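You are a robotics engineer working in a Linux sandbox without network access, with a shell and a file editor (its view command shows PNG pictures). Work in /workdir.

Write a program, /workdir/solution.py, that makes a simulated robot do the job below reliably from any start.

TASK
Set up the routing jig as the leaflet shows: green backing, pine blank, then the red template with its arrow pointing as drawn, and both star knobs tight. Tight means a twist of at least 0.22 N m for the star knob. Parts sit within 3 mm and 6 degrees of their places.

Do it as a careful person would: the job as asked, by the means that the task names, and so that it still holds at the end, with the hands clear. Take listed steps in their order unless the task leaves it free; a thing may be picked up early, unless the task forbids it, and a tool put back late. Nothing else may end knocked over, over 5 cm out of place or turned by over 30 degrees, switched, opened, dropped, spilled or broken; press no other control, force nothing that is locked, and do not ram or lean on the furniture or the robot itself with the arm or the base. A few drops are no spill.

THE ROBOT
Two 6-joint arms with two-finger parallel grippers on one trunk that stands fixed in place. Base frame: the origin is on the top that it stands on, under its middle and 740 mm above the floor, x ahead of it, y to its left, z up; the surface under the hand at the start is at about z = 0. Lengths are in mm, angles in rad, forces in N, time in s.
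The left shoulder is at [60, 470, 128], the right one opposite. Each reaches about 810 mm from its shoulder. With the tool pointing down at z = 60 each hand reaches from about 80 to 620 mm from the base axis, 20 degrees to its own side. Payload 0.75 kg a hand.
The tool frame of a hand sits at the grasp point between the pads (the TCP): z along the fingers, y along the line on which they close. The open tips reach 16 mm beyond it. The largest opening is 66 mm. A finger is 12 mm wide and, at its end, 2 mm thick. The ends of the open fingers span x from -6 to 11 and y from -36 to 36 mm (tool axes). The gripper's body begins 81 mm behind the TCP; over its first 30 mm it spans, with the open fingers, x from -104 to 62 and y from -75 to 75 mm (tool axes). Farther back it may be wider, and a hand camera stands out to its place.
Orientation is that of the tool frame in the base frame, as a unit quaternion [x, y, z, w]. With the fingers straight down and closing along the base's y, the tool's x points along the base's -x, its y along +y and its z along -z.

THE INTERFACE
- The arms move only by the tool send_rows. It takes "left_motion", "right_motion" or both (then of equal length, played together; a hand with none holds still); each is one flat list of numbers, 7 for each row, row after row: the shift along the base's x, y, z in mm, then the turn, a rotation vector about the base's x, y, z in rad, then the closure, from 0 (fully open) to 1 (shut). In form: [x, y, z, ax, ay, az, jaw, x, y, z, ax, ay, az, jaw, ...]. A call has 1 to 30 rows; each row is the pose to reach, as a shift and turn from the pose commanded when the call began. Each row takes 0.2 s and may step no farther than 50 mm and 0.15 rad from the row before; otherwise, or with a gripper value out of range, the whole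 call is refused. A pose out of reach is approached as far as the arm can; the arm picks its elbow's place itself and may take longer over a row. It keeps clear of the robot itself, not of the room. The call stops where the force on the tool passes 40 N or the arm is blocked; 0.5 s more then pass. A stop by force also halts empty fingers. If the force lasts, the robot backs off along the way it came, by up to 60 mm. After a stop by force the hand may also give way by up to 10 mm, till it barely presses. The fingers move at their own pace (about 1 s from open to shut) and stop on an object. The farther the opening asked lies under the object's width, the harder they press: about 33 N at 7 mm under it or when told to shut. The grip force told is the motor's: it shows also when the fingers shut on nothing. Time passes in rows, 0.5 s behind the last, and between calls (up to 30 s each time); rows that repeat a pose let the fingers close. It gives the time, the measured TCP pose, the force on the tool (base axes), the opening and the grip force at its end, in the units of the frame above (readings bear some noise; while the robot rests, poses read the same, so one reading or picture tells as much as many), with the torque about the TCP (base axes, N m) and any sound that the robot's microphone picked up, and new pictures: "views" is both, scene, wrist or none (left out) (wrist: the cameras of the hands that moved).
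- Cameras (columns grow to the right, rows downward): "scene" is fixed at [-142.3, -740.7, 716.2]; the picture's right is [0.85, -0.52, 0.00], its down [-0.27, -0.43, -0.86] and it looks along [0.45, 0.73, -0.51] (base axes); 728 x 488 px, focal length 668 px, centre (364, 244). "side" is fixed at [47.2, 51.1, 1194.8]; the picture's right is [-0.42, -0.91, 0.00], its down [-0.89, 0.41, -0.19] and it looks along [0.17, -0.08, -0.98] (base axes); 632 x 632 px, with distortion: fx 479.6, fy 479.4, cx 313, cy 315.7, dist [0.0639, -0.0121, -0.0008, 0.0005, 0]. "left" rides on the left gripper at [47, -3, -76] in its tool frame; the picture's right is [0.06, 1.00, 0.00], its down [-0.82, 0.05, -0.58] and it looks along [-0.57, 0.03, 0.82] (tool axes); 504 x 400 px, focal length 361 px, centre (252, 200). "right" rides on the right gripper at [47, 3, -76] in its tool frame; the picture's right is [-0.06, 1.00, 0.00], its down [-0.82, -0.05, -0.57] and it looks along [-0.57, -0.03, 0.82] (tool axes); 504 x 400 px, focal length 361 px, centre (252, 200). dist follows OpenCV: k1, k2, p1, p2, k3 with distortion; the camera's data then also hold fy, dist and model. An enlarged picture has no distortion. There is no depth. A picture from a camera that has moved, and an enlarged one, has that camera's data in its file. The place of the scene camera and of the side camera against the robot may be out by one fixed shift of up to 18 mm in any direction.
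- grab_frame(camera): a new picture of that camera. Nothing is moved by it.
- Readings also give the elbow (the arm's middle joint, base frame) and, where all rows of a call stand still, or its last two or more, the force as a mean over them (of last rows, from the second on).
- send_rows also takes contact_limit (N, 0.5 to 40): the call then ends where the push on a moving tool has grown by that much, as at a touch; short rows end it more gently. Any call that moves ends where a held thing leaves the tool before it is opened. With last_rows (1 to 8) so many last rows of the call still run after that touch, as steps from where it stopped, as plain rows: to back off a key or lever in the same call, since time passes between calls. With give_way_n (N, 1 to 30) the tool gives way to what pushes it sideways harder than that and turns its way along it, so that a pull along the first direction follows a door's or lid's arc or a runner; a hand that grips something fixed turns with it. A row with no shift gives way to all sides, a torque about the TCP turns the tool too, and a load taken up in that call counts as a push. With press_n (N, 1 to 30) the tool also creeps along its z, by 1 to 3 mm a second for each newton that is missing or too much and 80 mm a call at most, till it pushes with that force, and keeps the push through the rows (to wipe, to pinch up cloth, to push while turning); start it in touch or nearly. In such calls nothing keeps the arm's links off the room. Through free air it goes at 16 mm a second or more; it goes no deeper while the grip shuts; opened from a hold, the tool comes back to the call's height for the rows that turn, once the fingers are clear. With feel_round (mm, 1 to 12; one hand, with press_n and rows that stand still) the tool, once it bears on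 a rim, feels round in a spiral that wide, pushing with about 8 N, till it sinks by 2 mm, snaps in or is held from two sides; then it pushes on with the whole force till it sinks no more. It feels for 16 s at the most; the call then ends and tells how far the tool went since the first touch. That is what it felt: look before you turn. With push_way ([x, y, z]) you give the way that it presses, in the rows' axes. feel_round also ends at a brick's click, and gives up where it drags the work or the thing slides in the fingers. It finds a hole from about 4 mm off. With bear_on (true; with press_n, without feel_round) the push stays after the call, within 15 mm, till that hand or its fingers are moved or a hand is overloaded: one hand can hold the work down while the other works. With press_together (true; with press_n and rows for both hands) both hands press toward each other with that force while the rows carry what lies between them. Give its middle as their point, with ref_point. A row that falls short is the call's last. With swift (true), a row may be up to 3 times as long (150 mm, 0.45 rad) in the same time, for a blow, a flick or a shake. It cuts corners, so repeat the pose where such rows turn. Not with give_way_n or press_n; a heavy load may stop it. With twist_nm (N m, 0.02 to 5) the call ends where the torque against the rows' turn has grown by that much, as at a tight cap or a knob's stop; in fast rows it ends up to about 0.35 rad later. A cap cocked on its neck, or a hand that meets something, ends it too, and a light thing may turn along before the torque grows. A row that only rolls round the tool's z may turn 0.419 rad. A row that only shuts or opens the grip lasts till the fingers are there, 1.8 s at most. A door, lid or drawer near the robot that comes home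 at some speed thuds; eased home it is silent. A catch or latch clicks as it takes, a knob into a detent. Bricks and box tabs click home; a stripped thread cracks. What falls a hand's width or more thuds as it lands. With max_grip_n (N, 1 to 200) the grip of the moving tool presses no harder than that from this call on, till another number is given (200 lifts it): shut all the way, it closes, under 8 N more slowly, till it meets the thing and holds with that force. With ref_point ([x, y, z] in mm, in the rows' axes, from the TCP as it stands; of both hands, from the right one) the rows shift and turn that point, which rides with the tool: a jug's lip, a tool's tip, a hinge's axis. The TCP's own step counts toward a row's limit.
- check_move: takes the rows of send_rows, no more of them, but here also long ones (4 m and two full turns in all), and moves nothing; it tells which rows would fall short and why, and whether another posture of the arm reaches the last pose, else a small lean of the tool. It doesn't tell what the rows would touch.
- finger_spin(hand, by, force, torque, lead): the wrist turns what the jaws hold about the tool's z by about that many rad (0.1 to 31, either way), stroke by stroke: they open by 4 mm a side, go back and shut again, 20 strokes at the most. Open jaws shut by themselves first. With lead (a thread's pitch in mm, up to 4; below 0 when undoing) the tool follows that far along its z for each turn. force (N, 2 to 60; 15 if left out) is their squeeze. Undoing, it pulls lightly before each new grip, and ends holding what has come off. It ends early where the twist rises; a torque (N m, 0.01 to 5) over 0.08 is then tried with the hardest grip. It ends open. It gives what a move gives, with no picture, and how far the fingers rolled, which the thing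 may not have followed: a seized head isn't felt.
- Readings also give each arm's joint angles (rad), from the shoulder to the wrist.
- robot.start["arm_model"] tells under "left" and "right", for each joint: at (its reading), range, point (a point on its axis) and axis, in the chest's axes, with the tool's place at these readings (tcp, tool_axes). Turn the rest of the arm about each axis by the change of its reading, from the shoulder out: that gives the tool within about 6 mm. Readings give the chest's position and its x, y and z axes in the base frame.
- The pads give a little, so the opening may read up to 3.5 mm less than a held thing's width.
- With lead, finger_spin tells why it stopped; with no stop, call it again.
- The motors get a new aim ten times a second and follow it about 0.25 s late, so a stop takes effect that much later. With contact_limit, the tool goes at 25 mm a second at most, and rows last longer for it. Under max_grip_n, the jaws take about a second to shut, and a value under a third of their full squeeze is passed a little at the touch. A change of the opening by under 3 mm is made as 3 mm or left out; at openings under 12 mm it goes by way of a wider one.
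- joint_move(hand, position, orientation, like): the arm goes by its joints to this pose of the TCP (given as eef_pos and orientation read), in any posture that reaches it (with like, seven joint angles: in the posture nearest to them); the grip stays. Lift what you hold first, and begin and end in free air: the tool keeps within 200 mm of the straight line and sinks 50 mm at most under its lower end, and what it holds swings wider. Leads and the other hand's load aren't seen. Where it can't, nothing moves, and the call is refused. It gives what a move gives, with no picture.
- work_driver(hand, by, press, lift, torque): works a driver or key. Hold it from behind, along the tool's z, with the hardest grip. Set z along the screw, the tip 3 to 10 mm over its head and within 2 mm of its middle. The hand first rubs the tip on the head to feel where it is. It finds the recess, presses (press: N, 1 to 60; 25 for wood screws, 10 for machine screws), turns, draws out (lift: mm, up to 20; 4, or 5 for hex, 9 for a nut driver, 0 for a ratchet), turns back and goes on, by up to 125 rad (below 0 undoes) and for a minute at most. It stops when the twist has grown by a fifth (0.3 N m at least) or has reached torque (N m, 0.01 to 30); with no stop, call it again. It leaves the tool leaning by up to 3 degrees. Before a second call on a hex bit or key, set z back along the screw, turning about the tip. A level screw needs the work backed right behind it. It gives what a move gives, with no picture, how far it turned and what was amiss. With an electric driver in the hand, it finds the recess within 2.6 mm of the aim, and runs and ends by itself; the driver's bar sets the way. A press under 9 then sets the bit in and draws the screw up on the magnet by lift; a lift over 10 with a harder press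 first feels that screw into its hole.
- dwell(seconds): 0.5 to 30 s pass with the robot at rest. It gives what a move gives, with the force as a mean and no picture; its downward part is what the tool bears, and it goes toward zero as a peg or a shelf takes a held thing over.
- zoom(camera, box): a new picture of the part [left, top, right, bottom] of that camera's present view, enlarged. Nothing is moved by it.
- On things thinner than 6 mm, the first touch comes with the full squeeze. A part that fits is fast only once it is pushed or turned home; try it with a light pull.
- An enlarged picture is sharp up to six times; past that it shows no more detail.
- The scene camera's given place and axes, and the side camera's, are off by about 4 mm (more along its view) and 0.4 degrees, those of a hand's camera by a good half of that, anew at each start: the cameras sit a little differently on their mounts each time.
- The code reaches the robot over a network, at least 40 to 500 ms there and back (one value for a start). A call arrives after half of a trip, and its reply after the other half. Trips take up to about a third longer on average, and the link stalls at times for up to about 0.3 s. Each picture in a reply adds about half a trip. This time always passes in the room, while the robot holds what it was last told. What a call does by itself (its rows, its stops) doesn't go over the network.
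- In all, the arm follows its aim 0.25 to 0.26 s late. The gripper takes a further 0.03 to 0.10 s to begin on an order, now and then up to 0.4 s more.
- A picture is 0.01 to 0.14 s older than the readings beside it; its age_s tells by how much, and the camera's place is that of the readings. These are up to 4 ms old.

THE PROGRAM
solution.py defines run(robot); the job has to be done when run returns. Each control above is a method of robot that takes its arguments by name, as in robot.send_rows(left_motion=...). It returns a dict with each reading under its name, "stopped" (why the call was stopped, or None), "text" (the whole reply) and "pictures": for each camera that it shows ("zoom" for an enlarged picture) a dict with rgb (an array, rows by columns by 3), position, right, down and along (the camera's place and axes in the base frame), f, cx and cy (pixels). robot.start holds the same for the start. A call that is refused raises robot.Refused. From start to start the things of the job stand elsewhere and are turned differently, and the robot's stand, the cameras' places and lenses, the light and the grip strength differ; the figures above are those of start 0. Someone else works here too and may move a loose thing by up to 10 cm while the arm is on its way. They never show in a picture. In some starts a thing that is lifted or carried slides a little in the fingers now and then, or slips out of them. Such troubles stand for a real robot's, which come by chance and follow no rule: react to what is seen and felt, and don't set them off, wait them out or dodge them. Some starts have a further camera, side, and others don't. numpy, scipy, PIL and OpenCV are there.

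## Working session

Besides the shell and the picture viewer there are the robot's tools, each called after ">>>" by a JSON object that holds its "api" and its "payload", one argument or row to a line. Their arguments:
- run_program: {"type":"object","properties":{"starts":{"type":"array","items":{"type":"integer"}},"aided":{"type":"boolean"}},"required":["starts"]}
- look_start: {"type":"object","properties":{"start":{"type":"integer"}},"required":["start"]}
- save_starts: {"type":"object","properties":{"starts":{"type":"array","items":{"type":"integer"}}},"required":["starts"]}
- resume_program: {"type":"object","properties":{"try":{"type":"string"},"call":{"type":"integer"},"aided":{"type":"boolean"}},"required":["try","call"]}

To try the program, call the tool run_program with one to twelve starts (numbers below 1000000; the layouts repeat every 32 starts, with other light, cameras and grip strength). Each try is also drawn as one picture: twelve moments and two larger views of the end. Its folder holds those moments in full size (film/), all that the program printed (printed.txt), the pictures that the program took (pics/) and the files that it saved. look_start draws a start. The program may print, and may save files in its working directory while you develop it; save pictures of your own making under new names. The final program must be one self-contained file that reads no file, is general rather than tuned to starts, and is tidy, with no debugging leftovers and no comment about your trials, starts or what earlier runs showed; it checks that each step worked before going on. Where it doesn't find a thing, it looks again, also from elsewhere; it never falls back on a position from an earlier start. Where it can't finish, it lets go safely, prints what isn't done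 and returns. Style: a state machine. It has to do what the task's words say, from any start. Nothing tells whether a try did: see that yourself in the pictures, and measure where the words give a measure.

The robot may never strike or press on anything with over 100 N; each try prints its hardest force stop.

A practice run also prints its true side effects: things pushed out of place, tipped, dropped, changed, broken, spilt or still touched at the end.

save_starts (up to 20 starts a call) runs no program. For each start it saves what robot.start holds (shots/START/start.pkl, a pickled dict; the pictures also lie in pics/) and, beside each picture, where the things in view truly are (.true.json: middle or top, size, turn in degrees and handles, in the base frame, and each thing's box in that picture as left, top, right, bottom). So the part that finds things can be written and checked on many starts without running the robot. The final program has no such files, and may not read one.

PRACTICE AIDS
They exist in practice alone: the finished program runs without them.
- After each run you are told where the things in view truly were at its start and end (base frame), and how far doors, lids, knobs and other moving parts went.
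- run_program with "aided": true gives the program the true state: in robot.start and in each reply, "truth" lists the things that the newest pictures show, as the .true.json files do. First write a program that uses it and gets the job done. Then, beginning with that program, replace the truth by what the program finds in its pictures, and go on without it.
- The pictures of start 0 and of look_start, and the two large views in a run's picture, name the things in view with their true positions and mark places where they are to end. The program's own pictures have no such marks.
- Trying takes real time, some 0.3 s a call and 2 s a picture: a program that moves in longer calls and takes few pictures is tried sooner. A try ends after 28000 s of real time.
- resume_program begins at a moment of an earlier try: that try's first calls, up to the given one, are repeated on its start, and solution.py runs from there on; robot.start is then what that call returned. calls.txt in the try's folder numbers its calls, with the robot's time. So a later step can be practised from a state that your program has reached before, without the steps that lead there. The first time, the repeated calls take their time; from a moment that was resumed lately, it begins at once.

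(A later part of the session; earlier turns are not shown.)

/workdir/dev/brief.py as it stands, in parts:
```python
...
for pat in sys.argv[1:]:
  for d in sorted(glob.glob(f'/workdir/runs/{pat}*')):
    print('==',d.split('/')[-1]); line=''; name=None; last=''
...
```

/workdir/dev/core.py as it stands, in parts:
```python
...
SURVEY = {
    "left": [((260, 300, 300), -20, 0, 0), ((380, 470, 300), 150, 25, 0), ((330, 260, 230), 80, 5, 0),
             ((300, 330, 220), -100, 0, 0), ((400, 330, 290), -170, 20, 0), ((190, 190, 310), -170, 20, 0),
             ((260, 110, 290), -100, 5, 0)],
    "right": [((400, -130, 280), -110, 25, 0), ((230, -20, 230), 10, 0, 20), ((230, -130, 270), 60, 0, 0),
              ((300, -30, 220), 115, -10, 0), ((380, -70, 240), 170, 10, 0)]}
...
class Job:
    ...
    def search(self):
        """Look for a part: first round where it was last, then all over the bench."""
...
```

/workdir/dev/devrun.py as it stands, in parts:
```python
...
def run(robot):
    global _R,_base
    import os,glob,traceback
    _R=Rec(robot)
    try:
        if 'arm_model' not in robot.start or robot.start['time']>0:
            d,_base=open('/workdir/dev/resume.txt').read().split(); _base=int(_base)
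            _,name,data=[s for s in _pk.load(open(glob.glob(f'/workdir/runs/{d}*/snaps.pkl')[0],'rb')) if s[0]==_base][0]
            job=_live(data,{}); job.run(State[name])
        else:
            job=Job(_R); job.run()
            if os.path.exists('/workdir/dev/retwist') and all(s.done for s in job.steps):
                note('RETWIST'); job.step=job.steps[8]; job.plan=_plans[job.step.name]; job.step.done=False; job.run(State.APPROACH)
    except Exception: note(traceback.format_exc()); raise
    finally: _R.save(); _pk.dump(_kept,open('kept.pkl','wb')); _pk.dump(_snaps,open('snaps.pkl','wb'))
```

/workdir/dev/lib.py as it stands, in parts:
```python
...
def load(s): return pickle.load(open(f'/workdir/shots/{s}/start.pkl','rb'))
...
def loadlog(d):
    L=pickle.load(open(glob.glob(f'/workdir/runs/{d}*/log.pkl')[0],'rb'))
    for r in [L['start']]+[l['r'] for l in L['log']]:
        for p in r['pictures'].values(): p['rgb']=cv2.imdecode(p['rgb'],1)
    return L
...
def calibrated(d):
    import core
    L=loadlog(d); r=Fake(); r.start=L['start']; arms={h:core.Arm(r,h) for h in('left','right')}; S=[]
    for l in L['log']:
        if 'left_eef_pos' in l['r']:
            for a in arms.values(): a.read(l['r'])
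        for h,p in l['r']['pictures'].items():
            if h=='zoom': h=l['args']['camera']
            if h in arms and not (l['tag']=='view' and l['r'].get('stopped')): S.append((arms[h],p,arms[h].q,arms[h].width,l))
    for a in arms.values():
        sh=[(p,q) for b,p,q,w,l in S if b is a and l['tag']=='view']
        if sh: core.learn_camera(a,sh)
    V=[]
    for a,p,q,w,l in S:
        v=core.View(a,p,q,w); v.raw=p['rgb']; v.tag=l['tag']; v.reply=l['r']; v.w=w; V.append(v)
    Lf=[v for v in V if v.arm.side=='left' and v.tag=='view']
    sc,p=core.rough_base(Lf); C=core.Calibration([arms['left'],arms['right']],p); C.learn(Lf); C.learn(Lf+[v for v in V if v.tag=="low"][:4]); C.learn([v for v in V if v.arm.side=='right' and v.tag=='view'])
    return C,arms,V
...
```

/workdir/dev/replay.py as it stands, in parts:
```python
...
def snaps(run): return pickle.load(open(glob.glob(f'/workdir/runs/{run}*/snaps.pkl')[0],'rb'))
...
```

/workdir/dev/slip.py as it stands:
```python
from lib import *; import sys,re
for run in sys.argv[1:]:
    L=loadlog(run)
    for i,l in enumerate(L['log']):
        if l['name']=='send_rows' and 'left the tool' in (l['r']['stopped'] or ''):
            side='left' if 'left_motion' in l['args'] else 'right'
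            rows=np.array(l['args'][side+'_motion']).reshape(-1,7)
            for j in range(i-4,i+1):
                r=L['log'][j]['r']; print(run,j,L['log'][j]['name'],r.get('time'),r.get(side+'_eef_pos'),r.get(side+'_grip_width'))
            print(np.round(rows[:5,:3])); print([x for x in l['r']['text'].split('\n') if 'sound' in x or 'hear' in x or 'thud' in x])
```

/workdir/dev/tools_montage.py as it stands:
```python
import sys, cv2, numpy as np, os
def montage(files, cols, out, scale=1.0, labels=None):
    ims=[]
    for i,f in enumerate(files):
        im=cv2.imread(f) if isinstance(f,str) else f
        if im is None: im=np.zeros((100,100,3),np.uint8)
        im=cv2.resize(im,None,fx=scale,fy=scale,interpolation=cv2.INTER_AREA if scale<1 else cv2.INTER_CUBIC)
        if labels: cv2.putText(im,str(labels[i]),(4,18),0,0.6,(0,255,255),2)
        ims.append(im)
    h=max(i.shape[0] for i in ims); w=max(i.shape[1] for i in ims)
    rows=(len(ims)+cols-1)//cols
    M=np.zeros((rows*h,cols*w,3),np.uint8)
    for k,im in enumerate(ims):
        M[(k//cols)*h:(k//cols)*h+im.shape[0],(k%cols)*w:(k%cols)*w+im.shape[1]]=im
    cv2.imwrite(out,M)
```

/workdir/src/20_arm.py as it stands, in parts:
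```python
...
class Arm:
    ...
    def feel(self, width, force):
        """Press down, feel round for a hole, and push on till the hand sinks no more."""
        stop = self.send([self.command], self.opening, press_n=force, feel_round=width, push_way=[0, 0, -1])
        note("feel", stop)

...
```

>>> {"api": "run_program", "payload": {
  "starts": [36,37,40,43,47,48,49,50,51,52,59,62]
}}

```text
start 36: the program ran to its end; ended at 993 s after 419 calls; force stops 0; side effects: none; picture: runs/022_start36/film.png
truly, at the start (base frame, mm): aluminum fence middle [433.0, -1.0, 27.0], turned 2.0 degrees; fiberboard backing middle [444.0, 499.0, 6.0], turned -65.0 degrees; pine blank middle [327.0, -140.0, 10.0], turned -7.0 degrees; arrow template middle [398.0, 378.0, 16.0], turned 0.0 degrees; stop peg middle [225.0, 205.0, 20.0], turned 75.0 degrees; spacer collar middle [226.0, 100.0, 5.0], turned -55.0 degrees; stop peg middle [308.0, 18.0, 20.0], turned -39.0 degrees; spacer collar middle [197.0, 165.0, 5.0], turned 17.0 degrees; star knob middle [257.0, 318.0, 12.0], turned -41.0 degrees; star knob middle [494.0, 119.0, 12.0], turned -15.0 degrees; thumb nut middle [424.0, -451.0, 149.0], turned -90.0 degrees; lantern roof middle [378.0, -405.0, 165.0], turned -90.0 degrees; thumb nut middle [332.0, -359.0, 149.0], turned -90.0 degrees; amber pane middle [332.0, -405.0, 78.0], turned -90.0 degrees; amber pane middle [378.0, -359.0, 78.0], turned -180.0 degrees; lantern frame middle [378.0, -405.0, 76.0], turned -90.0 degrees
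truly, at the end (base frame, mm): aluminum fence middle [427.0, 195.0, 25.0], turned -90.0 degrees; fiberboard backing middle [388.0, 196.0, 24.0], turned -91.0 degrees; pine blank middle [388.0, 195.0, 40.0], turned -90.0 degrees; arrow template middle [388.0, 195.0, 53.0], turned -90.0 degrees; stop peg middle [353.0, 150.0, 24.0], turned 94.0 degrees; spacer collar middle [388.0, 115.0, 62.0], turned -39.0 degrees; stop peg middle [353.0, 240.0, 24.0], turned 33.0 degrees; spacer collar middle [388.0, 275.0, 62.0], turned 39.0 degrees; star knob middle [294.0, 126.0, 16.0], turned 37.0 degrees; star knob middle [494.0, 119.0, 12.0], turned -15.0 degrees; thumb nut middle [332.0, -359.0, 149.0], turned -90.0 degrees; lantern roof middle [378.0, -405.0, 165.0], turned -90.0 degrees; thumb nut middle [424.0, -451.0, 149.0], turned -90.0 degrees; amber pane middle [332.0, -405.0, 78.0], turned -90.0 degrees; amber pane middle [378.0, -359.0, 78.0], turned -180.0 degrees; lantern frame middle [378.0, -405.0, 76.0], turned -90.0 degrees
Stopped: the left knob does not get tight
Stopped: the left knob does not get tight
Not done: left knob, right knob

start 37: the program ran to its end; ended at 748 s after 569 calls; force stops 0; side effects: none; picture: runs/022_start37/film.png
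truly, at the start (base frame, mm): aluminum fence middle [163.0, 199.0, 18.0], turned 122.0 degrees; fiberboard backing middle [268.0, 523.0, 6.0], turned 12.0 degrees; pine blank middle [303.0, -114.0, 10.0], turned -7.0 degrees; arrow template middle [338.0, 374.0, 16.0], turned -10.0 degrees; stop peg middle [448.0, 256.0, 20.0], turned -95.0 degrees; spacer collar middle [87.0, 93.0, 5.0], turned 24.0 degrees; stop peg middle [197.0, -169.0, 20.0], turned -95.0 degrees; spacer collar middle [225.0, 268.0, 5.0], turned -177.0 degrees; star knob middle [179.0, 326.0, 12.0], turned 88.0 degrees; star knob middle [195.0, 68.0, 12.0], turned 41.0 degrees; peg holder middle [348.0, -10.0, 10.0], turned -90.0 degrees; template rest middle [338.0, 374.0, 6.0], turned -10.0 degrees; cracked pane middle [358.0, -233.0, 67.0], turned 0.0 degrees; pane stand middle [358.0, -230.0, 15.0], turned 0.0 degrees; thumb nut middle [282.0, -359.0, 149.0], turned -90.0 degrees; routing jig leaflet middle [587.0, 160.0, 133.0], turned -87.0 degrees
truly, at the end (base frame, mm): aluminum fence middle [376.0, 195.0, 25.0], turned 90.0 degrees; fiberboard backing middle [338.0, 195.0, 24.0], turned -90.0 degrees; pine blank middle [336.0, 195.0, 39.0], turned -90.0 degrees; arrow template middle [338.0, 195.0, 53.0], turned -90.0 degrees; stop peg middle [303.0, 240.0, 24.0], turned -46.0 degrees; spacer collar middle [338.0, 115.0, 62.0], turned -22.0 degrees; stop peg middle [302.0, 150.0, 24.0], turned -75.0 degrees; spacer collar middle [338.0, 275.0, 62.0], turned -161.0 degrees; star knob middle [338.0, 116.0, 79.0], turned -106.0 degrees; star knob middle [338.0, 275.0, 79.0], turned -161.0 degrees; thumb nut middle [282.0, -359.0, 149.0], turned -90.0 degrees; lantern roof middle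 [328.0, -405.0, 165.0], turned -90.0 degrees; thumb nut middle [374.0, -451.0, 149.0], turned -90.0 degrees; amber pane middle [282.0, -405.0, 78.0], turned -90.0 degrees; amber pane middle [328.0, -359.0, 78.0], turned -180.0 degrees; lantern frame middle [328.0, -405.0, 76.0], turned -90.0 degrees
Stopped: out of reach
Stopped: stopped in row 5 (left hand): the held thing left the tool; the commanded pose is now the measured one
The jig is set up.

start 40: the program ran to its end; ended at 808 s after 416 calls; force stops 0; side effects: none; picture: runs/022_start40/film.png
truly, at the start (base frame, mm): aluminum fence middle [428.0, 36.0, 27.0], turned 4.0 degrees; fiberboard backing middle [351.0, 562.0, 6.0], turned -9.0 degrees; pine blank middle [462.0, -74.0, 10.0], turned -15.0 degrees; arrow template middle [263.0, 406.0, 16.0], turned 26.0 degrees; stop peg middle [527.0, 276.0, 20.0], turned 122.0 degrees; spacer collar middle [497.0, 237.0, 5.0], turned -6.0 degrees; stop peg middle [217.0, -63.0, 20.0], turned -90.0 degrees; spacer collar middle [299.0, -17.0, 5.0], turned -138.0 degrees; star knob middle [136.0, 220.0, 12.0], turned 95.0 degrees; star knob middle [498.0, 327.0, 12.0], turned 7.0 degrees; template rest middle [263.0, 406.0, 6.0], turned 26.0 degrees; peg holder middle [426.0, 59.0, 10.0], turned -86.0 degrees; cracked pane middle [408.0, -183.0, 67.0], turned 0.0 degrees; pane stand middle [408.0, -180.0, 15.0], turned 0.0 degrees; thumb nut middle [332.0, -309.0, 149.0], turned -90.0 degrees; routing jig leaflet middle [650.0, 273.0, 133.0], turned -89.0 degrees
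truly, at the end (base frame, mm): aluminum fence middle [427.0, 245.0, 25.0], turned -90.0 degrees; fiberboard backing middle [388.0, 244.0, 24.0], turned -90.0 degrees; pine blank middle [387.0, 244.0, 39.0], turned 90.0 degrees; arrow template middle [388.0, 245.0, 53.0], turned -90.0 degrees; stop peg middle [353.0, 200.0, 24.0], turned -120.0 degrees; spacer collar middle [388.0, 166.0, 62.0], turned 22.0 degrees; stop peg middle [353.0, 290.0, 24.0], turned 1.0 degrees; spacer collar middle [388.0, 325.0, 62.0], turned -82.0 degrees; star knob middle [388.0, 325.0, 79.0], turned -91.0 degrees; star knob middle [388.0, 166.0, 79.0], turned 145.0 degrees; thumb nut middle [332.0, -309.0, 149.0], turned -90.0 degrees; lantern roof middle [378.0, -355.0, 165.0], turned -90.0 degrees; thumb nut middle [424.0, -401.0, 149.0], turned -90.0 degrees; amber pane middle [332.0, -355.0, 78.0], turned -90.0 degrees; amber pane middle [378.0, -309.0, 78.0], turned -180.0 degrees; lantern frame middle [378.0, -355.0, 76.0], turned -90.0 degrees
The jig is set up.

start 43: the program ran to its end; ended at 1159 s after 519 calls; force stops 0; side effects: none; picture: runs/022_start43/film.png
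truly, at the start (base frame, mm): aluminum fence middle [165.0, 94.0, 18.0], turned 9.0 degrees; fiberboard backing middle [538.0, 489.0, 6.0], turned 126.0 degrees; pine blank middle [432.0, -98.0, 10.0], turned 5.0 degrees; arrow template middle [348.0, 418.0, 16.0], turned 8.0 degrees; stop peg middle [249.0, 210.0, 20.0], turned -104.0 degrees; spacer collar middle [98.0, 268.0, 5.0], turned -177.0 degrees; stop peg middle [311.0, 279.0, 20.0], turned -16.0 degrees; spacer collar middle [287.0, -79.0, 5.0], turned 1.0 degrees; star knob middle [219.0, 268.0, 12.0], turned -168.0 degrees; star knob middle [159.0, 153.0, 12.0], turned -83.0 degrees; thumb nut middle [424.0, -401.0, 149.0], turned -90.0 degrees; lantern roof middle [378.0, -355.0, 165.0], turned -90.0 degrees; amber pane middle [378.0, -401.0, 78.0], turned 0.0 degrees; thumb nut middle [332.0, -309.0, 149.0], turned -90.0 degrees; amber pane middle [332.0, -355.0, 78.0], turned -90.0 degrees; amber pane middle [378.0, -309.0, 78.0], turned -180.0 degrees
truly, at the end (base frame, mm): aluminum fence middle [426.0, 245.0, 25.0], turned 90.0 degrees; fiberboard backing middle [388.0, 245.0, 24.0], turned 90.0 degrees; pine blank middle [386.0, 246.0, 40.0], turned -90.0 degrees; arrow template middle [388.0, 245.0, 53.0], turned -90.0 degrees; stop peg middle [353.0, 290.0, 24.0], turned -29.0 degrees; spacer collar middle [388.0, 324.0, 62.0], turned 157.0 degrees; stop peg middle [353.0, 200.0, 24.0], turned -29.0 degrees; spacer collar middle [388.0, 165.0, 62.0], turned 21.0 degrees; star knob middle [118.0, 154.0, 14.0], turned -84.0 degrees; star knob middle [159.0, 153.0, 12.0], turned -83.0 degrees; thumb nut middle [332.0, -309.0, 149.0], turned -90.0 degrees; lantern roof middle [378.0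, -355.0, 165.0], turned -90.0 degrees; thumb nut middle [424.0, -401.0, 149.0], turned -90.0 degrees; amber pane middle [332.0, -355.0, 78.0], turned -90.0 degrees; amber pane middle [378.0, -309.0, 78.0], turned -180.0 degrees; template rest middle [348.0, 418.0, 6.0], turned 8.0 degrees
The fence is not in its place.
The blank is not in its place.
Stopped: the left knob does not get tight
Stopped: the left knob does not get tight
Not done: left knob, right knob

start 47: the program ran to its end; ended at 799 s after 373 calls; force stops 0; side effects: none; picture: runs/022_start47/film.png
truly, at the start (base frame, mm): aluminum fence middle [417.0, 15.0, 27.0], turned -1.0 degrees; fiberboard backing middle [396.0, 513.0, 6.0], turned -5.0 degrees; pine blank middle [342.0, -103.0, 10.0], turned -3.0 degrees; arrow template middle [284.0, 428.0, 16.0], turned 2.0 degrees; stop peg middle [257.0, 87.0, 20.0], turned 15.0 degrees; spacer collar middle [438.0, 600.0, 5.0], turned -108.0 degrees; stop peg middle [506.0, 272.0, 20.0], turned -129.0 degrees; spacer collar middle [448.0, 413.0, 5.0], turned -9.0 degrees; star knob middle [205.0, 131.0, 12.0], turned 65.0 degrees; star knob middle [204.0, 236.0, 12.0], turned 114.0 degrees; cracked pane middle [408.0, -183.0, 67.0], turned 0.0 degrees; peg holder middle [418.0, 38.0, 10.0], turned -91.0 degrees; template rest middle [284.0, 428.0, 6.0], turned 2.0 degrees; pane stand middle [408.0, -180.0, 15.0], turned 0.0 degrees; thumb nut middle [332.0, -309.0, 149.0], turned -90.0 degrees; routing jig leaflet middle [651.0, 272.0, 133.0], turned -89.0 degrees
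truly, at the end (base frame, mm): aluminum fence middle [427.0, 245.0, 25.0], turned 90.0 degrees; fiberboard backing middle [388.0, 244.0, 24.0], turned -90.0 degrees; pine blank middle [387.0, 245.0, 39.0], turned -90.0 degrees; arrow template middle [388.0, 245.0, 53.0], turned -90.0 degrees; stop peg middle [353.0, 290.0, 24.0], turned 90.0 degrees; spacer collar middle [388.0, 166.0, 62.0], turned -68.0 degrees; stop peg middle [353.0, 200.0, 24.0], turned -121.0 degrees; spacer collar middle [389.0, 324.0, 62.0], turned -30.0 degrees; star knob middle [388.0, 325.0, 79.0], turned -140.0 degrees; star knob middle [388.0, 165.0, 79.0], turned -89.0 degrees; thumb nut middle [332.0, -309.0, 149.0], turned -90.0 degrees; lantern roof middle [378.0, -355.0, 165.0], turned -90.0 degrees; thumb nut middle [424.0, -401.0, 149.0], turned -90.0 degrees; amber pane middle [332.0, -355.0, 78.0], turned -90.0 degrees; amber pane middle [378.0, -309.0, 78.0], turned -180.0 degrees; lantern frame middle [378.0, -355.0, 76.0], turned -90.0 degrees
The fence is not in its place.
The jig is set up.

start 48: the program ran to its end; ended at 685 s after 352 calls; force stops 0; side effects: none; picture: runs/022_start48/film.png
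truly, at the start (base frame, mm): aluminum fence middle [421.0, 6.0, 27.0], turned -8.0 degrees; fiberboard backing middle [222.0, 523.0, 6.0], turned 68.0 degrees; pine blank middle [248.0, -104.0, 10.0], turned -11.0 degrees; arrow template middle [397.0, 419.0, 16.0], turned -5.0 degrees; stop peg middle [267.0, 143.0, 20.0], turned -76.0 degrees; spacer collar middle [428.0, 602.0, 5.0], turned -22.0 degrees; stop peg middle [365.0, -97.0, 20.0], turned -61.0 degrees; spacer collar middle [153.0, 95.0, 5.0], turned -163.0 degrees; star knob middle [256.0, 361.0, 12.0], turned -180.0 degrees; star knob middle [249.0, 296.0, 12.0], turned 10.0 degrees; peg holder middle [424.0, 29.0, 10.0], turned -98.0 degrees; cracked pane middle [408.0, -183.0, 67.0], turned 0.0 degrees; pane stand middle [408.0, -180.0, 15.0], turned 0.0 degrees; thumb nut middle [332.0, -309.0, 149.0], turned -90.0 degrees; template rest middle [397.0, 419.0, 6.0], turned -5.0 degrees; amber pane middle [378.0, -309.0, 78.0], turned -180.0 degrees
truly, at the end (base frame, mm): aluminum fence middle [427.0, 245.0, 25.0], turned 90.0 degrees; fiberboard backing middle [388.0, 246.0, 24.0], turned 89.0 degrees; pine blank middle [387.0, 246.0, 39.0], turned 90.0 degrees; arrow template middle [388.0, 246.0, 53.0], turned -90.0 degrees; stop peg middle [353.0, 290.0, 24.0], turned 3.0 degrees; spacer collar middle [388.0, 166.0, 62.0], turned 27.0 degrees; stop peg middle [353.0, 200.0, 24.0], turned 117.0 degrees; spacer collar middle [388.0, 325.0, 62.0], turned -142.0 degrees; star knob middle [388.0, 166.0, 79.0], turned -34.0 degrees; star knob middle [388.0, 325.0, 79.0], turned 161.0 degrees; thumb nut middle [332.0, -309.0, 149.0], turned -90.0 degrees; lantern roof middle [378.0, -355.0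, 165.0], turned -90.0 degrees; thumb nut middle [424.0, -401.0, 149.0], turned -90.0 degrees; amber pane middle [332.0, -355.0, 78.0], turned -90.0 degrees; amber pane middle [378.0, -309.0, 78.0], turned -180.0 degrees; lantern frame middle [378.0, -355.0, 76.0], turned -90.0 degrees
The jig is set up.

start 49: the program ran to its end; ended at 794 s after 373 calls; force stops 0; side effects: none; picture: runs/022_start49/film.png
truly, at the start (base frame, mm): aluminum fence middle [425.0, -24.0, 27.0], turned 5.0 degrees; fiberboard backing middle [435.0, 481.0, 6.0], turned 169.0 degrees; pine blank middle [175.0, -122.0, 10.0], turned -176.0 degrees; arrow template middle [392.0, 366.0, 16.0], turned 0.0 degrees; stop peg middle [515.0, 311.0, 20.0], turned 54.0 degrees; spacer collar middle [182.0, 7.0, 5.0], turned -44.0 degrees; stop peg middle [232.0, 12.0, 20.0], turned 158.0 degrees; spacer collar middle [204.0, 161.0, 5.0], turned 25.0 degrees; star knob middle [289.0, 261.0, 12.0], turned -116.0 degrees; star knob middle [265.0, 178.0, 12.0], turned -143.0 degrees; peg holder middle [423.0, -1.0, 10.0], turned -85.0 degrees; cracked pane middle [408.0, -233.0, 67.0], turned 0.0 degrees; pane stand middle [408.0, -230.0, 15.0], turned 0.0 degrees; thumb nut middle [332.0, -359.0, 149.0], turned -90.0 degrees; amber pane middle [378.0, -359.0, 78.0], turned -180.0 degrees; template rest middle [392.0, 366.0, 6.0], turned 0.0 degrees
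truly, at the end (base frame, mm): aluminum fence middle [426.0, 195.0, 25.0], turned 90.0 degrees; fiberboard backing middle [388.0, 195.0, 24.0], turned 89.0 degrees; pine blank middle [386.0, 196.0, 39.0], turned -90.0 degrees; arrow template middle [388.0, 195.0, 53.0], turned -90.0 degrees; stop peg middle [353.0, 150.0, 24.0], turned 150.0 degrees; spacer collar middle [388.0, 275.0, 62.0], turned -5.0 degrees; stop peg middle [353.0, 240.0, 24.0], turned 139.0 degrees; spacer collar middle [388.0, 116.0, 62.0], turned 39.0 degrees; star knob middle [388.0, 116.0, 79.0], turned 140.0 degrees; star knob middle [388.0, 275.0, 79.0], turned 85.0 degrees; thumb nut middle [332.0, -359.0, 149.0], turned -90.0 degrees; lantern roof middle [378.0, -405.0, 165.0], turned -90.0 degrees; thumb nut middle [424.0, -451.0, 149.0], turned -90.0 degrees; amber pane middle [332.0, -405.0, 78.0], turned -90.0 degrees; amber pane middle [378.0, -359.0, 78.0], turned -180.0 degrees; lantern frame middle [378.0, -405.0, 76.0], turned -90.0 degrees
Stopped: stopped in row 5 (left hand): the held thing left the tool; the commanded pose is now the measured one
The jig is set up.

start 50: the program ran to its end; ended at 609 s after 350 calls; force stops 0; side effects: none; picture: runs/022_start50/film.png
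truly, at the start (base frame, mm): aluminum fence middle [152.0, 176.0, 18.0], turned 0.0 degrees; fiberboard backing middle [264.0, 493.0, 6.0], turned 47.0 degrees; pine blank middle [268.0, -105.0, 10.0], turned -2.0 degrees; arrow template middle [338.0, 365.0, 16.0], turned 3.0 degrees; stop peg middle [151.0, 115.0, 20.0], turned -6.0 degrees; spacer collar middle [420.0, 300.0, 5.0], turned 101.0 degrees; stop peg middle [103.0, 128.0, 20.0], turned 19.0 degrees; spacer collar middle [198.0, 42.0, 5.0], turned -24.0 degrees; star knob middle [228.0, 245.0, 12.0], turned -70.0 degrees; star knob middle [141.0, 304.0, 12.0], turned 158.0 degrees; thumb nut middle [374.0, -451.0, 149.0], turned -90.0 degrees; lantern roof middle [328.0, -405.0, 165.0], turned -90.0 degrees; thumb nut middle [282.0, -359.0, 149.0], turned -90.0 degrees; amber pane middle [328.0, -359.0, 78.0], turned -180.0 degrees; amber pane middle [282.0, -405.0, 78.0], turned -90.0 degrees; lantern frame middle [328.0, -405.0, 76.0], turned -90.0 degrees
truly, at the end (base frame, mm): aluminum fence middle [377.0, 195.0, 25.0], turned -90.0 degrees; fiberboard backing middle [338.0, 195.0, 24.0], turned 90.0 degrees; pine blank middle [337.0, 194.0, 39.0], turned -90.0 degrees; arrow template middle [338.0, 194.0, 53.0], turned -90.0 degrees; stop peg middle [303.0, 240.0, 24.0], turned -29.0 degrees; spacer collar middle [338.0, 116.0, 62.0], turned 66.0 degrees; stop peg middle [303.0, 150.0, 24.0], turned 3.0 degrees; spacer collar middle [338.0, 274.0, 62.0], turned 24.0 degrees; star knob middle [338.0, 275.0, 79.0], turned 79.0 degrees; star knob middle [338.0, 116.0, 79.0], turned -48.0 degrees; thumb nut middle [282.0, -359.0, 149.0], turned -90.0 degrees; lantern roof middle [328.0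, -405.0, 165.0], turned -90.0 degrees; thumb nut middle [374.0, -451.0, 149.0], turned -90.0 degrees; amber pane middle [282.0, -405.0, 78.0], turned -90.0 degrees; amber pane middle [328.0, -359.0, 78.0], turned -180.0 degrees; lantern frame middle [328.0, -405.0, 76.0], turned -90.0 degrees
The jig is set up.

start 51: the program ran to its end; ended at 829 s after 481 calls; force stops 0; side effects: none; picture: runs/022_start51/film.png
truly, at the start (base frame, mm): aluminum fence middle [213.0, 125.0, 23.0], turned -129.0 degrees; fiberboard backing middle [244.0, 521.0, 6.0], turned 170.0 degrees; pine blank middle [422.0, -124.0, 10.0], turned -4.0 degrees; arrow template middle [373.0, 382.0, 16.0], turned 2.0 degrees; stop peg middle [214.0, 230.0, 20.0], turned -162.0 degrees; spacer collar middle [448.0, 140.0, 5.0], turned -164.0 degrees; stop peg middle [468.0, -5.0, 20.0], turned -23.0 degrees; spacer collar middle [257.0, 172.0, 5.0], turned -177.0 degrees; star knob middle [213.0, 394.0, 12.0], turned -145.0 degrees; star knob middle [115.0, 202.0, 12.0], turned -94.0 degrees; peg holder middle [348.0, -10.0, 10.0], turned -90.0 degrees; template rest middle [373.0, 382.0, 6.0], turned 2.0 degrees; cracked pane middle [358.0, -233.0, 67.0], turned 0.0 degrees; routing jig leaflet middle [592.0, 195.0, 133.0], turned -90.0 degrees; pane stand middle [358.0, -230.0, 15.0], turned 0.0 degrees; thumb nut middle [282.0, -359.0, 149.0], turned -90.0 degrees
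truly, at the end (base frame, mm): aluminum fence middle [376.0, 195.0, 25.0], turned -90.0 degrees; fiberboard backing middle [338.0, 195.0, 24.0], turned 89.0 degrees; pine blank middle [336.0, 196.0, 39.0], turned 90.0 degrees; arrow template middle [338.0, 195.0, 53.0], turned -90.0 degrees; stop peg middle [302.0, 240.0, 24.0], turned 166.0 degrees; spacer collar middle [338.0, 275.0, 62.0], turned -53.0 degrees; stop peg middle [303.0, 150.0, 24.0], turned 122.0 degrees; spacer collar middle [337.0, 115.0, 62.0], turned -54.0 degrees; star knob middle [338.0, 275.0, 79.0], turned -64.0 degrees; star knob middle [338.0, 116.0, 79.0], turned 21.0 degrees; thumb nut middle [282.0, -359.0, 149.0], turned -90.0 degrees; lantern roof middle [328.0, -405.0, 165.0], turned -90.0 degrees; thumb nut middle [374.0, -451.0, 149.0], turned -90.0 degrees; amber pane middle [328.0, -359.0, 78.0], turned -180.0 degrees; lantern frame middle [328.0, -405.0, 76.0], turned -90.0 degrees; cracked pane middle [358.0, -233.0, 67.0], turned 0.0 degrees
The jig is set up.

start 52: the program ran to its end; ended at 703 s after 356 calls; force stops 0; side effects: none; picture: runs/022_start52/film.png
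truly, at the start (base frame, mm): aluminum fence middle [373.0, -30.0, 27.0], turned -3.0 degrees; fiberboard backing middle [385.0, 476.0, 6.0], turned 18.0 degrees; pine blank middle [388.0, -146.0, 10.0], turned 4.0 degrees; arrow template middle [378.0, 378.0, 16.0], turned -3.0 degrees; stop peg middle [122.0, 80.0, 20.0], turned 42.0 degrees; spacer collar middle [444.0, 315.0, 5.0], turned -71.0 degrees; stop peg middle [207.0, 109.0, 20.0], turned -111.0 degrees; spacer collar middle [212.0, 346.0, 5.0], turned -11.0 degrees; star knob middle [447.0, 165.0, 12.0], turned -91.0 degrees; star knob middle [217.0, 229.0, 12.0], turned 118.0 degrees; cracked pane middle [358.0, -233.0, 67.0], turned 0.0 degrees; peg holder middle [374.0, -7.0, 10.0], turned -93.0 degrees; pane stand middle [358.0, -230.0, 15.0], turned 0.0 degrees; template rest middle [378.0, 378.0, 6.0], turned -3.0 degrees; thumb nut middle [282.0, -359.0, 149.0], turned -90.0 degrees; routing jig leaflet middle [592.0, 195.0, 133.0], turned -90.0 degrees
truly, at the end (base frame, mm): aluminum fence middle [376.0, 195.0, 25.0], turned -90.0 degrees; fiberboard backing middle [338.0, 195.0, 24.0], turned -90.0 degrees; pine blank middle [337.0, 196.0, 39.0], turned 90.0 degrees; arrow template middle [338.0, 195.0, 53.0], turned -90.0 degrees; stop peg middle [303.0, 150.0, 24.0], turned 28.0 degrees; spacer collar middle [338.0, 275.0, 62.0], turned 21.0 degrees; stop peg middle [303.0, 240.0, 24.0], turned -131.0 degrees; spacer collar middle [338.0, 116.0, 62.0], turned -7.0 degrees; star knob middle [338.0, 116.0, 79.0], turned 69.0 degrees; star knob middle [338.0, 275.0, 79.0], turned -96.0 degrees; thumb nut middle [282.0, -359.0, 149.0], turned -90.0 degrees; lantern roof middle [328.0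, -405.0, 165.0], turned -90.0 degrees; thumb nut middle [374.0, -451.0, 149.0], turned -90.0 degrees; amber pane middle [282.0, -405.0, 78.0], turned -90.0 degrees; amber pane middle [328.0, -359.0, 78.0], turned -180.0 degrees; lantern frame middle [328.0, -405.0, 76.0], turned -90.0 degrees
The jig is set up.

start 59: the program ran to its end; ended at 680 s after 370 calls; force stops 0; side effects: none; picture: runs/022_start59/film.png
truly, at the start (base frame, mm): aluminum fence middle [173.0, -3.0, 18.0], turned -46.0 degrees; fiberboard backing middle [379.0, 490.0, 6.0], turned 140.0 degrees; pine blank middle [380.0, -122.0, 10.0], turned -12.0 degrees; arrow template middle [348.0, 375.0, 16.0], turned -2.0 degrees; stop peg middle [362.0, 43.0, 20.0], turned -19.0 degrees; spacer collar middle [447.0, 308.0, 5.0], turned -146.0 degrees; stop peg middle [150.0, 263.0, 20.0], turned 141.0 degrees; spacer collar middle [439.0, 250.0, 5.0], turned -151.0 degrees; star knob middle [197.0, 237.0, 12.0], turned -120.0 degrees; star knob middle [140.0, 154.0, 12.0], turned -148.0 degrees; peg holder middle [348.0, -10.0, 10.0], turned -90.0 degrees; template rest middle [348.0, 375.0, 6.0], turned -2.0 degrees; routing jig leaflet middle [582.0, 309.0, 133.0], turned -91.0 degrees; cracked pane middle [358.0, -233.0, 67.0], turned 0.0 degrees; pane stand middle [358.0, -230.0, 15.0], turned 0.0 degrees; thumb nut middle [282.0, -359.0, 149.0], turned -90.0 degrees
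truly, at the end (base frame, mm): aluminum fence middle [377.0, 195.0, 25.0], turned -90.0 degrees; fiberboard backing middle [338.0, 197.0, 24.0], turned 90.0 degrees; pine blank middle [338.0, 194.0, 39.0], turned 90.0 degrees; arrow template middle [338.0, 194.0, 53.0], turned -90.0 degrees; stop peg middle [303.0, 240.0, 24.0], turned -47.0 degrees; spacer collar middle [338.0, 116.0, 62.0], turned -55.0 degrees; stop peg middle [303.0, 150.0, 24.0], turned -179.0 degrees; spacer collar middle [337.0, 275.0, 62.0], turned -31.0 degrees; star knob middle [338.0, 274.0, 79.0], turned 17.0 degrees; star knob middle [338.0, 116.0, 79.0], turned -173.0 degrees; thumb nut middle [282.0, -359.0, 149.0], turned -90.0 degrees; lantern roof middle [328.0, -405.0, 165.0], turned -90.0 degrees; thumb nut middle [374.0, -451.0, 149.0], turned -90.0 degrees; amber pane middle [328.0, -359.0, 78.0], turned -180.0 degrees; lantern frame middle [328.0, -405.0, 76.0], turned -90.0 degrees; cracked pane middle [358.0, -233.0, 67.0], turned 0.0 degrees
The jig is set up.

start 62: the program ran to its end; ended at 907 s after 463 calls; force stops 0; side effects: none; picture: runs/022_start62/film.png
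truly, at the start (base frame, mm): aluminum fence middle [341.0, -24.0, 27.0], turned 14.0 degrees; fiberboard backing middle [413.0, 502.0, 6.0], turned 53.0 degrees; pine blank middle [389.0, -126.0, 10.0], turned 10.0 degrees; arrow template middle [335.0, 365.0, 16.0], turned 2.0 degrees; stop peg middle [231.0, 182.0, 20.0], turned 117.0 degrees; spacer collar middle [463.0, 120.0, 5.0], turned 162.0 degrees; stop peg middle [451.0, 169.0, 20.0], turned 93.0 degrees; spacer collar middle [269.0, 433.0, 5.0], turned 151.0 degrees; star knob middle [189.0, 346.0, 12.0], turned -138.0 degrees; star knob middle [454.0, 239.0, 12.0], turned -28.0 degrees; peg holder middle [335.0, -2.0, 10.0], turned -76.0 degrees; cracked pane middle [358.0, -233.0, 67.0], turned 0.0 degrees; pane stand middle [358.0, -230.0, 15.0], turned 0.0 degrees; template rest middle [335.0, 365.0, 6.0], turned 2.0 degrees; thumb nut middle [282.0, -359.0, 149.0], turned -90.0 degrees; amber pane middle [328.0, -359.0, 78.0], turned -180.0 degrees
truly, at the end (base frame, mm): aluminum fence middle [377.0, 195.0, 25.0], turned -90.0 degrees; fiberboard backing middle [337.0, 195.0, 24.0], turned 90.0 degrees; pine blank middle [336.0, 195.0, 40.0], turned 90.0 degrees; arrow template middle [338.0, 195.0, 53.0], turned -90.0 degrees; stop peg middle [303.0, 240.0, 24.0], turned 85.0 degrees; spacer collar middle [338.0, 116.0, 62.0], turned -58.0 degrees; stop peg middle [303.0, 150.0, 24.0], turned 139.0 degrees; spacer collar middle [338.0, 275.0, 62.0], turned 130.0 degrees; star knob middle [173.0, 409.0, 12.0], turned 120.0 degrees; star knob middle [338.0, 275.0, 79.0], turned -154.0 degrees; thumb nut middle [282.0, -359.0, 149.0], turned -90.0 degrees; lantern roof middle [328.0,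 -405.0, 165.0], turned -90.0 degrees; thumb nut middle [374.0, -451.0, 149.0], turned -90.0 degrees; amber pane middle [328.0, -359.0, 78.0], turned -180.0 degrees; lantern frame middle [328.0, -405.0, 76.0], turned -90.0 degrees; cracked pane middle [358.0, -233.0, 67.0], turned 0.0 degrees
Stopped: stopped in row 4 (left hand): the held thing left the tool; the commanded pose is now the measured one
Not done: right knob
```

```bash
cd /workdir; cat > dev/b.sh <<'EOF'
python3 /workdir/dev/brief.py "$@" | sed 's/ p([0-2]\.[0-9] -\?[0-2]\.[0-9] [0-4]° s\(0\.[7-9].\|1.00\))//g; s/!!out of reach!! RECOVER/OOR/g; s/!!stopped in row . (\(left\|right\) hand): the held thing left[^!]*!! RECOVER/SLIP/g; s/ near(s0\.\(6.\|5[5-9]\) [0-2]\..)//g; s/ \[[lr][0-9.]*\]//g; s/ SET_DOWN/ set/g; s/ pull\.\.\.\.\.\.\( 0\.[0-6].\)*\.$/ ok/' | grep -v "^ *[0-9]* [a-zA-Z ]*:\( set\)*\( r-\?[0-5]\| r2[0-4]\| ok\| SURVEY\| FINISH\)$" | cut -c1-400
EOF
sh dev/b.sh 022
```

```text
== 022_start36
 159 left peg: r14 r-2 p(0.8 3.0 2° s0.79)
 287 backing: r16
 344 blank: set held(1 -0 5 -1° s1.00) held(1 -0 6 0° s0.93) held(-5 0 -1 1° s0.87) r0
 448 template: held(-0 0 4 -0° s0.96) r0
 501 left collar: r18 r0
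 615 left knob: pull pull................ !!the left knob does not get tight!! RECOVER near(s0.00 0.8)................ !!the left knob does not get tight!! RECOVER FINISH
== 022_start37
  81 fence: held(1 0 4 -1° s0.98) r-1
 132 left peg: r16 r1
 226 backing: OOR DRAG dragged [ -7.8  -11.63   0.  ] [-2.93 -8.73  0.  ] [3.  2.2 4.8] SEARCH set r22
 336 blank: set held(1 0 4 -0° s0.93) r4
 474 right collar: r0 p(0.7 3.0 1° s1.00)
 506 left knob: SLIP SEARCH ok
== 022_start40
  78 fence: held(-4 0 0 2° s1.00) r0
 136 left peg: held(0 0 -4 2° s0.91) r14 held(-4 0 -3 18° s0.94) r14 held(-1 0 -5 -1° s0.92) r11 STOW set held(0 0 -4 -0° s0.94) r14 r-1
 296 right peg: r14 r-3
 546 left collar: held(-1 -0 -3 13° s0.71) r7
== 022_start43
  87 fence: near(s0.00 1.1) SEARCH set set held(-4 -0 2 -1° s0.97) held(-5 0 -0 2° s0.83) held(5 0 -0 -2° s1.00) r7 p(0.7 4.7 2° s0.09) p(4.9 -3.8 3° s0.24) SEARCH r-1
 308 left peg: r14 r-2
 366 right peg: near(s0.53 0.6) held(-1 0 -0 -7° s0.89) r-2
 444 blank: set r11 p(4.0 2.0 1° s0.82) p(4.1 2.2 4° s0.76) SEARCH r5
 710 left collar: held(-1 0 -3 11° s0.84) r5 p(0.3 3.3 1° s0.91)
 802 left knob: pull pull................ !!the left knob does not get tight!! RECOVER near(s0.00 2.7)................ !!the left knob does not get tight!! RECOVER FINISH
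== 022_start47
  90 fence: held(-5 0 2 2° s0.98) held(4 0 2 -3° s0.98) r7 p(3.3 6.3 1° s0.97) p(4.5 14.0 2° s0.91) SEARCH held(-3 0 4 -2° s1.00) held(-12 -0 0 1° s0.88) r-0
 230 left peg: held(-1 -0 0 -6° s0.81) r-2
 277 right peg: near(s0.53 0.7) r14 r-2
 552 right collar: held(-2 0 1 10° s0.91) r7
== 022_start48
  88 fence: held(-4 0 0 3° s0.98) r1
 283 blank: set near(s1.00 3.8) r5
 403 left collar: held(1 -0 3 -10° s0.96) held(-1 0 -1 10° s0.95) r0
== 022_start49
  88 fence: near(s1.00 5.0) r-2
 153 left peg: r16 r-0
 305 blank: set SLIP SEARCH r4
 529 left knob: pull....... 0.33 0.36 0.45 0.52.
 636 right knob: held(0 -0 4 4° s0.83) pull ok
== 022_start50
  77 fence: held(-4 0 -1 3° s1.00) r1
 131 left peg: r1 p(1.9 -1.5 5° s0.80)
 162 right peg: held(-1 0 -0 -6° s0.86) r-0
 237 blank: set r6
== 022_start51
  80 fence: held(-4 0 2 -0° s0.91) r-1
 135 left peg: held(0 -0 -4 1° s0.91) r15 r-1
 256 backing: held(2 0 0 -13° s0.98) set r23
 322 blank: near(s0.00 0.5) SEARCH set r4
 442 left collar: held(-2 -0 0 11° s0.95) r7
 485 right collar: SEARCH r1
 604 left knob: pull...... 0.00 -0.11 0.12 0.68.
== 022_start52
 154 left peg: held(-1 0 -0 -6° s0.88) r-0
 275 blank: set r6
 451 right collar: r0 p(0.8 3.0 1° s0.86)
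 493 left knob: held(1 -0 -4 2° s0.87) ok
== 022_start59
 174 right peg: held(1 -0 -4 -1° s0.98) r3
 219 backing: held(0 0 5 0° s0.92) r22
 255 blank: set held(-6 0 3 1° s0.93) r1
 546 right knob: set pull...... 0.30 0.40 0.49. p(1.8 3.5 1° s0.73)
== 022_start62
  79 fence: held(-5 0 1 1° s1.00) r-0
 160 right peg: held(-1 -0 2 -5° s0.82) r-2
 219 blank: set r6
 487 right knob: SLIP SEARCH SEARCH SEARCH SEARCH SEARCH SEARCH FINISH
```

```bash
cd /workdir; grep -A28 -m1 "STATE INSERT left knob" runs/022_start36/out.txt | cut -c1-130;  grep -A24 -m1 "STATE INSERT left knob" runs/022_start43/out.txt | cut -c1-130; cd dev; python3 slip.py 022_start37 022_start49 022_start62 | grep -v "^ \?\["
```

```text
STATE INSERT left knob t 635.7
   call 315
held [ 0.47 -0.04  0.47 -0.02  0.3  -0.23] s0.70 n0.63 m9.5 w 30.8
held [ 0.12  0.    0.95 -0.    1.84 -0.08] s0.68 n0.64 m14.0 w 30.8
held [ 0.09  0.    1.   -0.06  1.89 -0.11] s0.69 n0.64 m14.7 w 30.8
align 5 [ 0.72  0.   -0.07] 0.71 [-2.  2. -0.]
down 2 [ 2.17 -0.81  8.68] [-4.  1. 11.]
pull [-0.14 -6.34 10.37] [ 0.26 -0.38  4.28] [ 1. -1. -1.]
held [ 0.05 -0.01 -0.    0.04 -0.   -0.27] s0.71 n0.64 m15.1 w 30.8
held [ 0.1  -0.01 -0.1   0.12  0.03 -0.29] s0.72 n0.65 m15.2 w 30.8
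held [ 0.03 -0.01  0.02  0.21  0.05 -0.29] s0.68 n0.65 m14.9 w 30.8
align 7 [ 1.13 -0.3   0.96] 1.21 [-1.  2. -0.]
feel None
down 2 [ 3.39 -1.63  8.38] [-0. -1. 15.]
pull [-1.38 -4.64 10.36] [-2.32  2.47  0.66] [-1.  0. -1.]
STATE TIGHTEN left knob t 695.5
   call 340
align 2 [-1.99  0.99 -3.24] 2.3 [ 1. -1. -0.]
stroke -2.89 0.02 0.0 [-3.1  1.5 -1.4] [ 1.  0. -1.]
align 1 [-0.84  0.51  0.05] 1.01 [ 0. -0.  0.]
stroke -2.9 0.01 0.0 [-1.   0.3  2.4] [-0. -0. -1.]
align 0 [-0.34 -0.01  0.68] 0.34 [ 2. -1. -0.]
stroke -2.88 0.03 0.0 [-1.7  1.1  2.8] [ 0.  1. -0.]
align 0 [-1.05  0.48  1.11] 1.2 [ 0.  0. -0.]
stroke -2.89 0.0 0.0 [-0.8  0.6  3.4] [-0. -1.  0.]
align 0 [-0.68 -0.33  1.58] 0.76 [ 2.  0. -1.]
stroke -2.88 0.03 0.0 [-1.   0.5  3.5] [ 0. -0. -1.]
align 0 [-0.6  -0.34  1.68] 0.68 [ 1. -0. -0.]
stroke -2.89 -0.01 0.0 [-1.1  0.1  3.7] [ 0. -0.  0.]
STATE INSERT left knob t 819.8
   call 426
held [ 0.04 -0.01  0.   -0.11  0.04 -0.06] s0.71 n0.67 m14.8 w 31.1
held [ 0.25 -0.02 -0.32 -0.71  0.14 -0.43] s0.76 n0.66 m15.4 w 31.1
held [ 0.29 -0.03 -0.37 -1.04  0.14 -0.57] s0.76 n0.68 m16.3 w 31.1
align 3 [ 0.16  0.53 -0.45] 0.59 [-1.  1.  4.]
down 2 [ 3.42 -1.17  7.82] [-2.  0. 14.]
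pull [ 2.06 -7.16  9.99] [ 0.91 -0.62  4.81] [-1. -0. -1.]
held [ 0.05 -0.   -0.01  0.03 -0.12  0.1 ] s0.69 n0.66 m14.4 w 31.1
held [ 0.09 -0.   -0.05 -0.   -0.61  0.  ] s0.71 n0.66 m14.8 w 31.1
held [ 0.11  0.   -0.08 -0.19 -0.87 -0.2 ] s0.70 n0.66 m14.5 w 31.1
align 2 [-0.01  0.36 -0.33] 0.44 [ 0.  1. -0.]
feel None
down 2 [ 2.95 -0.94  8.12] [-1.  0. 19.]
pull [-7.3  -6.43  2.14] [-2.61 -0.55  1.8 ] [-1.  0. -0.]
STATE TIGHTEN left knob t 867.6
   call 443
align 2 [-1.52  0.76 -1.93] 1.78 [-0. -0. -0.]
stroke -2.9 0.05 0.0 [-0.9  1.4  0.4] [ 2. -1.  0.]
align 0 [-1.12  1.15 -1.44] 1.65 [ 1.  0. -1.]
stroke -2.87 0.04 0.0 [-0.8  1.6  0.6] [-0.  0. -0.]
align 1 [-1.09  0.69 -0.58] 1.33 [ 0.  1. -0.]
stroke -2.89 0.03 0.0 [-0.6  1.5  1.5] [ 0.  0. -1.]
align 0 [ 0.06  0.52 -0.04] 0.5 [ 1. -1.  0.]
stroke -2.87 0.02 0.0 [-0.4  1.   2.2] [ 1.  0. -0.]
022_start37 453 send_rows 516.1 [199.9, 77.2, 26.0] 30.8
022_start37 454 send_rows 517.4 [199.2, 78.3, 36.8] 30.8
022_start37 455 send_rows 518.8 [199.4, 77.9, 66.3] 30.8
022_start37 456 grab_frame None None None
022_start37 457 send_rows 521.3 [249.5, 120.3, 130.7] 0.0
022_start49 175 send_rows 359.3 [246.6, -54.1, 28.4] 55.1
022_start49 176 send_rows 360.6 [245.9, -52.5, 36.1] 55.1
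022_start49 177 send_rows 362.4 [246.8, -54.4, 68.5] 55.1
022_start49 178 grab_frame None None None
022_start49 179 send_rows 365.1 [280.8, -22.4, 133.5] 0.0
022_start62 288 send_rows 493.4 [195.5, 335.6, 48.3] 44.1
022_start62 289 send_rows 494.8 [193.2, 340.1, 26.0] 44.1
022_start62 290 send_rows 496.2 [193.0, 340.3, 26.1] 30.8
022_start62 291 send_rows 497.4 [193.3, 340.7, 41.9] 30.8
022_start62 292 send_rows 498.6 [194.0, 339.4, 66.9] 0.0
```

```bash
cd /workdir/dev; cat > feels.py <<'EOF'
from lib import *; import sys,re
def slimlog(d): return pickle.load(open(d+'/log.pkl','rb'))
for pat in sys.argv[2:]:
  for d in sorted(glob.glob(f'/workdir/runs/{pat}*')):
    L=slimlog(d)['log']; S=pickle.load(open(d+'/snaps.pkl','rb'))
    for i,l in enumerate(L):
        if 'feel_round' in l['args']:
            s=[s for s in S if s[0]<=i][-1]; name=s[2]['step']['name']
            if not re.search(sys.argv[1],name): continue
            p=next(L[j]['r'] for j in range(i-1,0,-1) if L[j]['name']=='send_rows')
            t=[x for x in l['r']['text'].split('\n') if not re.match(r'(time|left_|right_|chest|sound)',x)]
            t=re.sub(r'left hand:? ?','',' '.join(t))
            print(d[-7:],name[-6:],l['args']['feel_round'],'%.0fs'%(l['r']['time']-p['time']),np.round(np.array(l['r']['left_eef_pos'])-p['left_eef_pos'],1),t[:170])
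EOF
python3 feels.py 'peg|knob' 022_start36 022_start40 022_start43 022_start47 022_start49
```

```text
start36 ft peg 3 18s [ 4.3 -3.1 -2.7] left joints allow a turn about the tool's z of: [3.84, -2.094] the left tool went since the first touch: [1.3, -1.0, -0.2]
start36 ft peg 4 14s [  0.4   2.9 -16.1] left joints allow a turn about the tool's z of: [3.84, -2.094] the left tool went since the first touch: [-2.5, 4.3, -14.3] stopped in row 1 (): it sank and bears again, 
start36 ht peg 3 9s [ -0.9   1.6 -18.5] left joints allow a turn about the tool's z of: [2.967, -2.967] the left tool went since the first touch: [-3.5, 3.8, -14.1] stopped in row 1 (): it sank and bears again,
start36 t knob 2 18s [ 2.2 -1.2 -1.3] left joints allow a turn about the tool's z of: [5.76, -0.175] the left tool went since the first touch: [-0.1, 0.2, 0.0]
start40 ft peg 3 18s [ 5.  -1.2 -8.3] left joints allow a turn about the tool's z of: [3.665, -2.269] the left tool went since the first touch: [1.1, 0.7, -4.9]
start40 ft peg 4 13s [-3.3 -8.8 -8.2] left joints allow a turn about the tool's z of: [3.84, -2.269] the left tool went since the first touch: [-6.7, -7.0, -4.1]
start40 ft peg 5 18s [  1.3   1.6 -10.1] left joints allow a turn about the tool's z of: [4.189, -1.745] the left tool went since the first touch: [-1.9, 3.6, -8.1]
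start40 ft peg 3 17s [ 3.9 -1.4 -5.9] left joints allow a turn about the tool's z of: [3.665, -2.269] the left tool went since the first touch: [1.0, -0.2, -4.0]
start40 ft peg 4 9s [  0.1  -0.6 -15.7] left joints allow a turn about the tool's z of: [3.665, -2.269] the left tool went since the first touch: [-2.8, 0.6, -13.8] stopped in row 1 (): it sank and bears again,
start40 ht peg 3 18s [ 1.9 -0.9 -4.6] left joints allow a turn about the tool's z of: [2.793, -3.142] the left tool went since the first touch: [-1.6, 1.8, -1.3]
start40 ht peg 4 14s [  0.4   1.  -17.9] left joints allow a turn about the tool's z of: [2.793, -3.142] the left tool went since the first touch: [-2.9, 4.0, -14.0] stopped in row 1 (): it sank and bears again,
start43 ft peg 3 18s [ 2.5 -0.6 -2.9] left joints allow a turn about the tool's z of: [3.84, -2.094] the left tool went since the first touch: [0.0, 0.8, -1.3]
start43 ft peg 4 9s [ -1.1  -1.  -17. ] left joints allow a turn about the tool's z of: [3.84, -2.094] the left tool went since the first touch: [-3.1, 1.1, -14.3] stopped in row 1 (): it sank and bears again, 
start43 ht peg 3 10s [ -1.8   0.9 -18.1] left joints allow a turn about the tool's z of: [2.967, -2.967] the left tool went since the first touch: [-3.0, 2.7, -15.8] stopped in row 1 (): it sank and bears again,
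start43 t knob 2 18s [ 2.7 -0.9 -0.2] left joints allow a turn about the tool's z of: [5.76, -0.175] the left tool went since the first touch: [0.2, 0.5, 0.0]
start47 ft peg 3 10s [ -0.4   0.7 -18.6] left joints allow a turn about the tool's z of: [3.84, -2.269] the left tool went since the first touch: [-2.5, 1.5, -14.9] stopped in row 1 (): it sank and bears again, 
start47 ht peg 3 18s [ 3.4 -3.4 -5.4] left joints allow a turn about the tool's z of: [2.967, -3.142] the left tool went since the first touch: [0.4, -0.9, -3.3]
start47 ht peg 4 14s [  0.6   1.  -17.5] left joints allow a turn about the tool's z of: [2.793, -3.142] the left tool went since the first touch: [-2.8, 4.1, -14.0] stopped in row 1 (): it sank and bears again,
start49 ft peg 3 18s [ 2.9 -2.1 -3.8] left joints allow a turn about the tool's z of: [2.094, -3.84] the left tool went since the first touch: [-0.2, 0.6, -0.4]
start49 ft peg 4 11s [ -1.    0.9 -15. ] left joints allow a turn about the tool's z of: [2.094, -3.84] the left tool went since the first touch: [-3.6, 3.0, -13.8] stopped in row 1 (): it sank and bears again, 
start49 ht peg 3 11s [  2.5  -0.4 -17.2] left joints allow a turn about the tool's z of: [2.967, -2.967] the left tool went since the first touch: [0.2, 2.1, -14.7] stopped in row 1 (): it sank and bears again, 
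start49 t knob 2 18s [ 0.   0.1 -5.2] left joints allow a turn about the tool's z of: [5.76, -0.175] the left tool went since the first touch: [-0.5, 1.3, -1.6]
```

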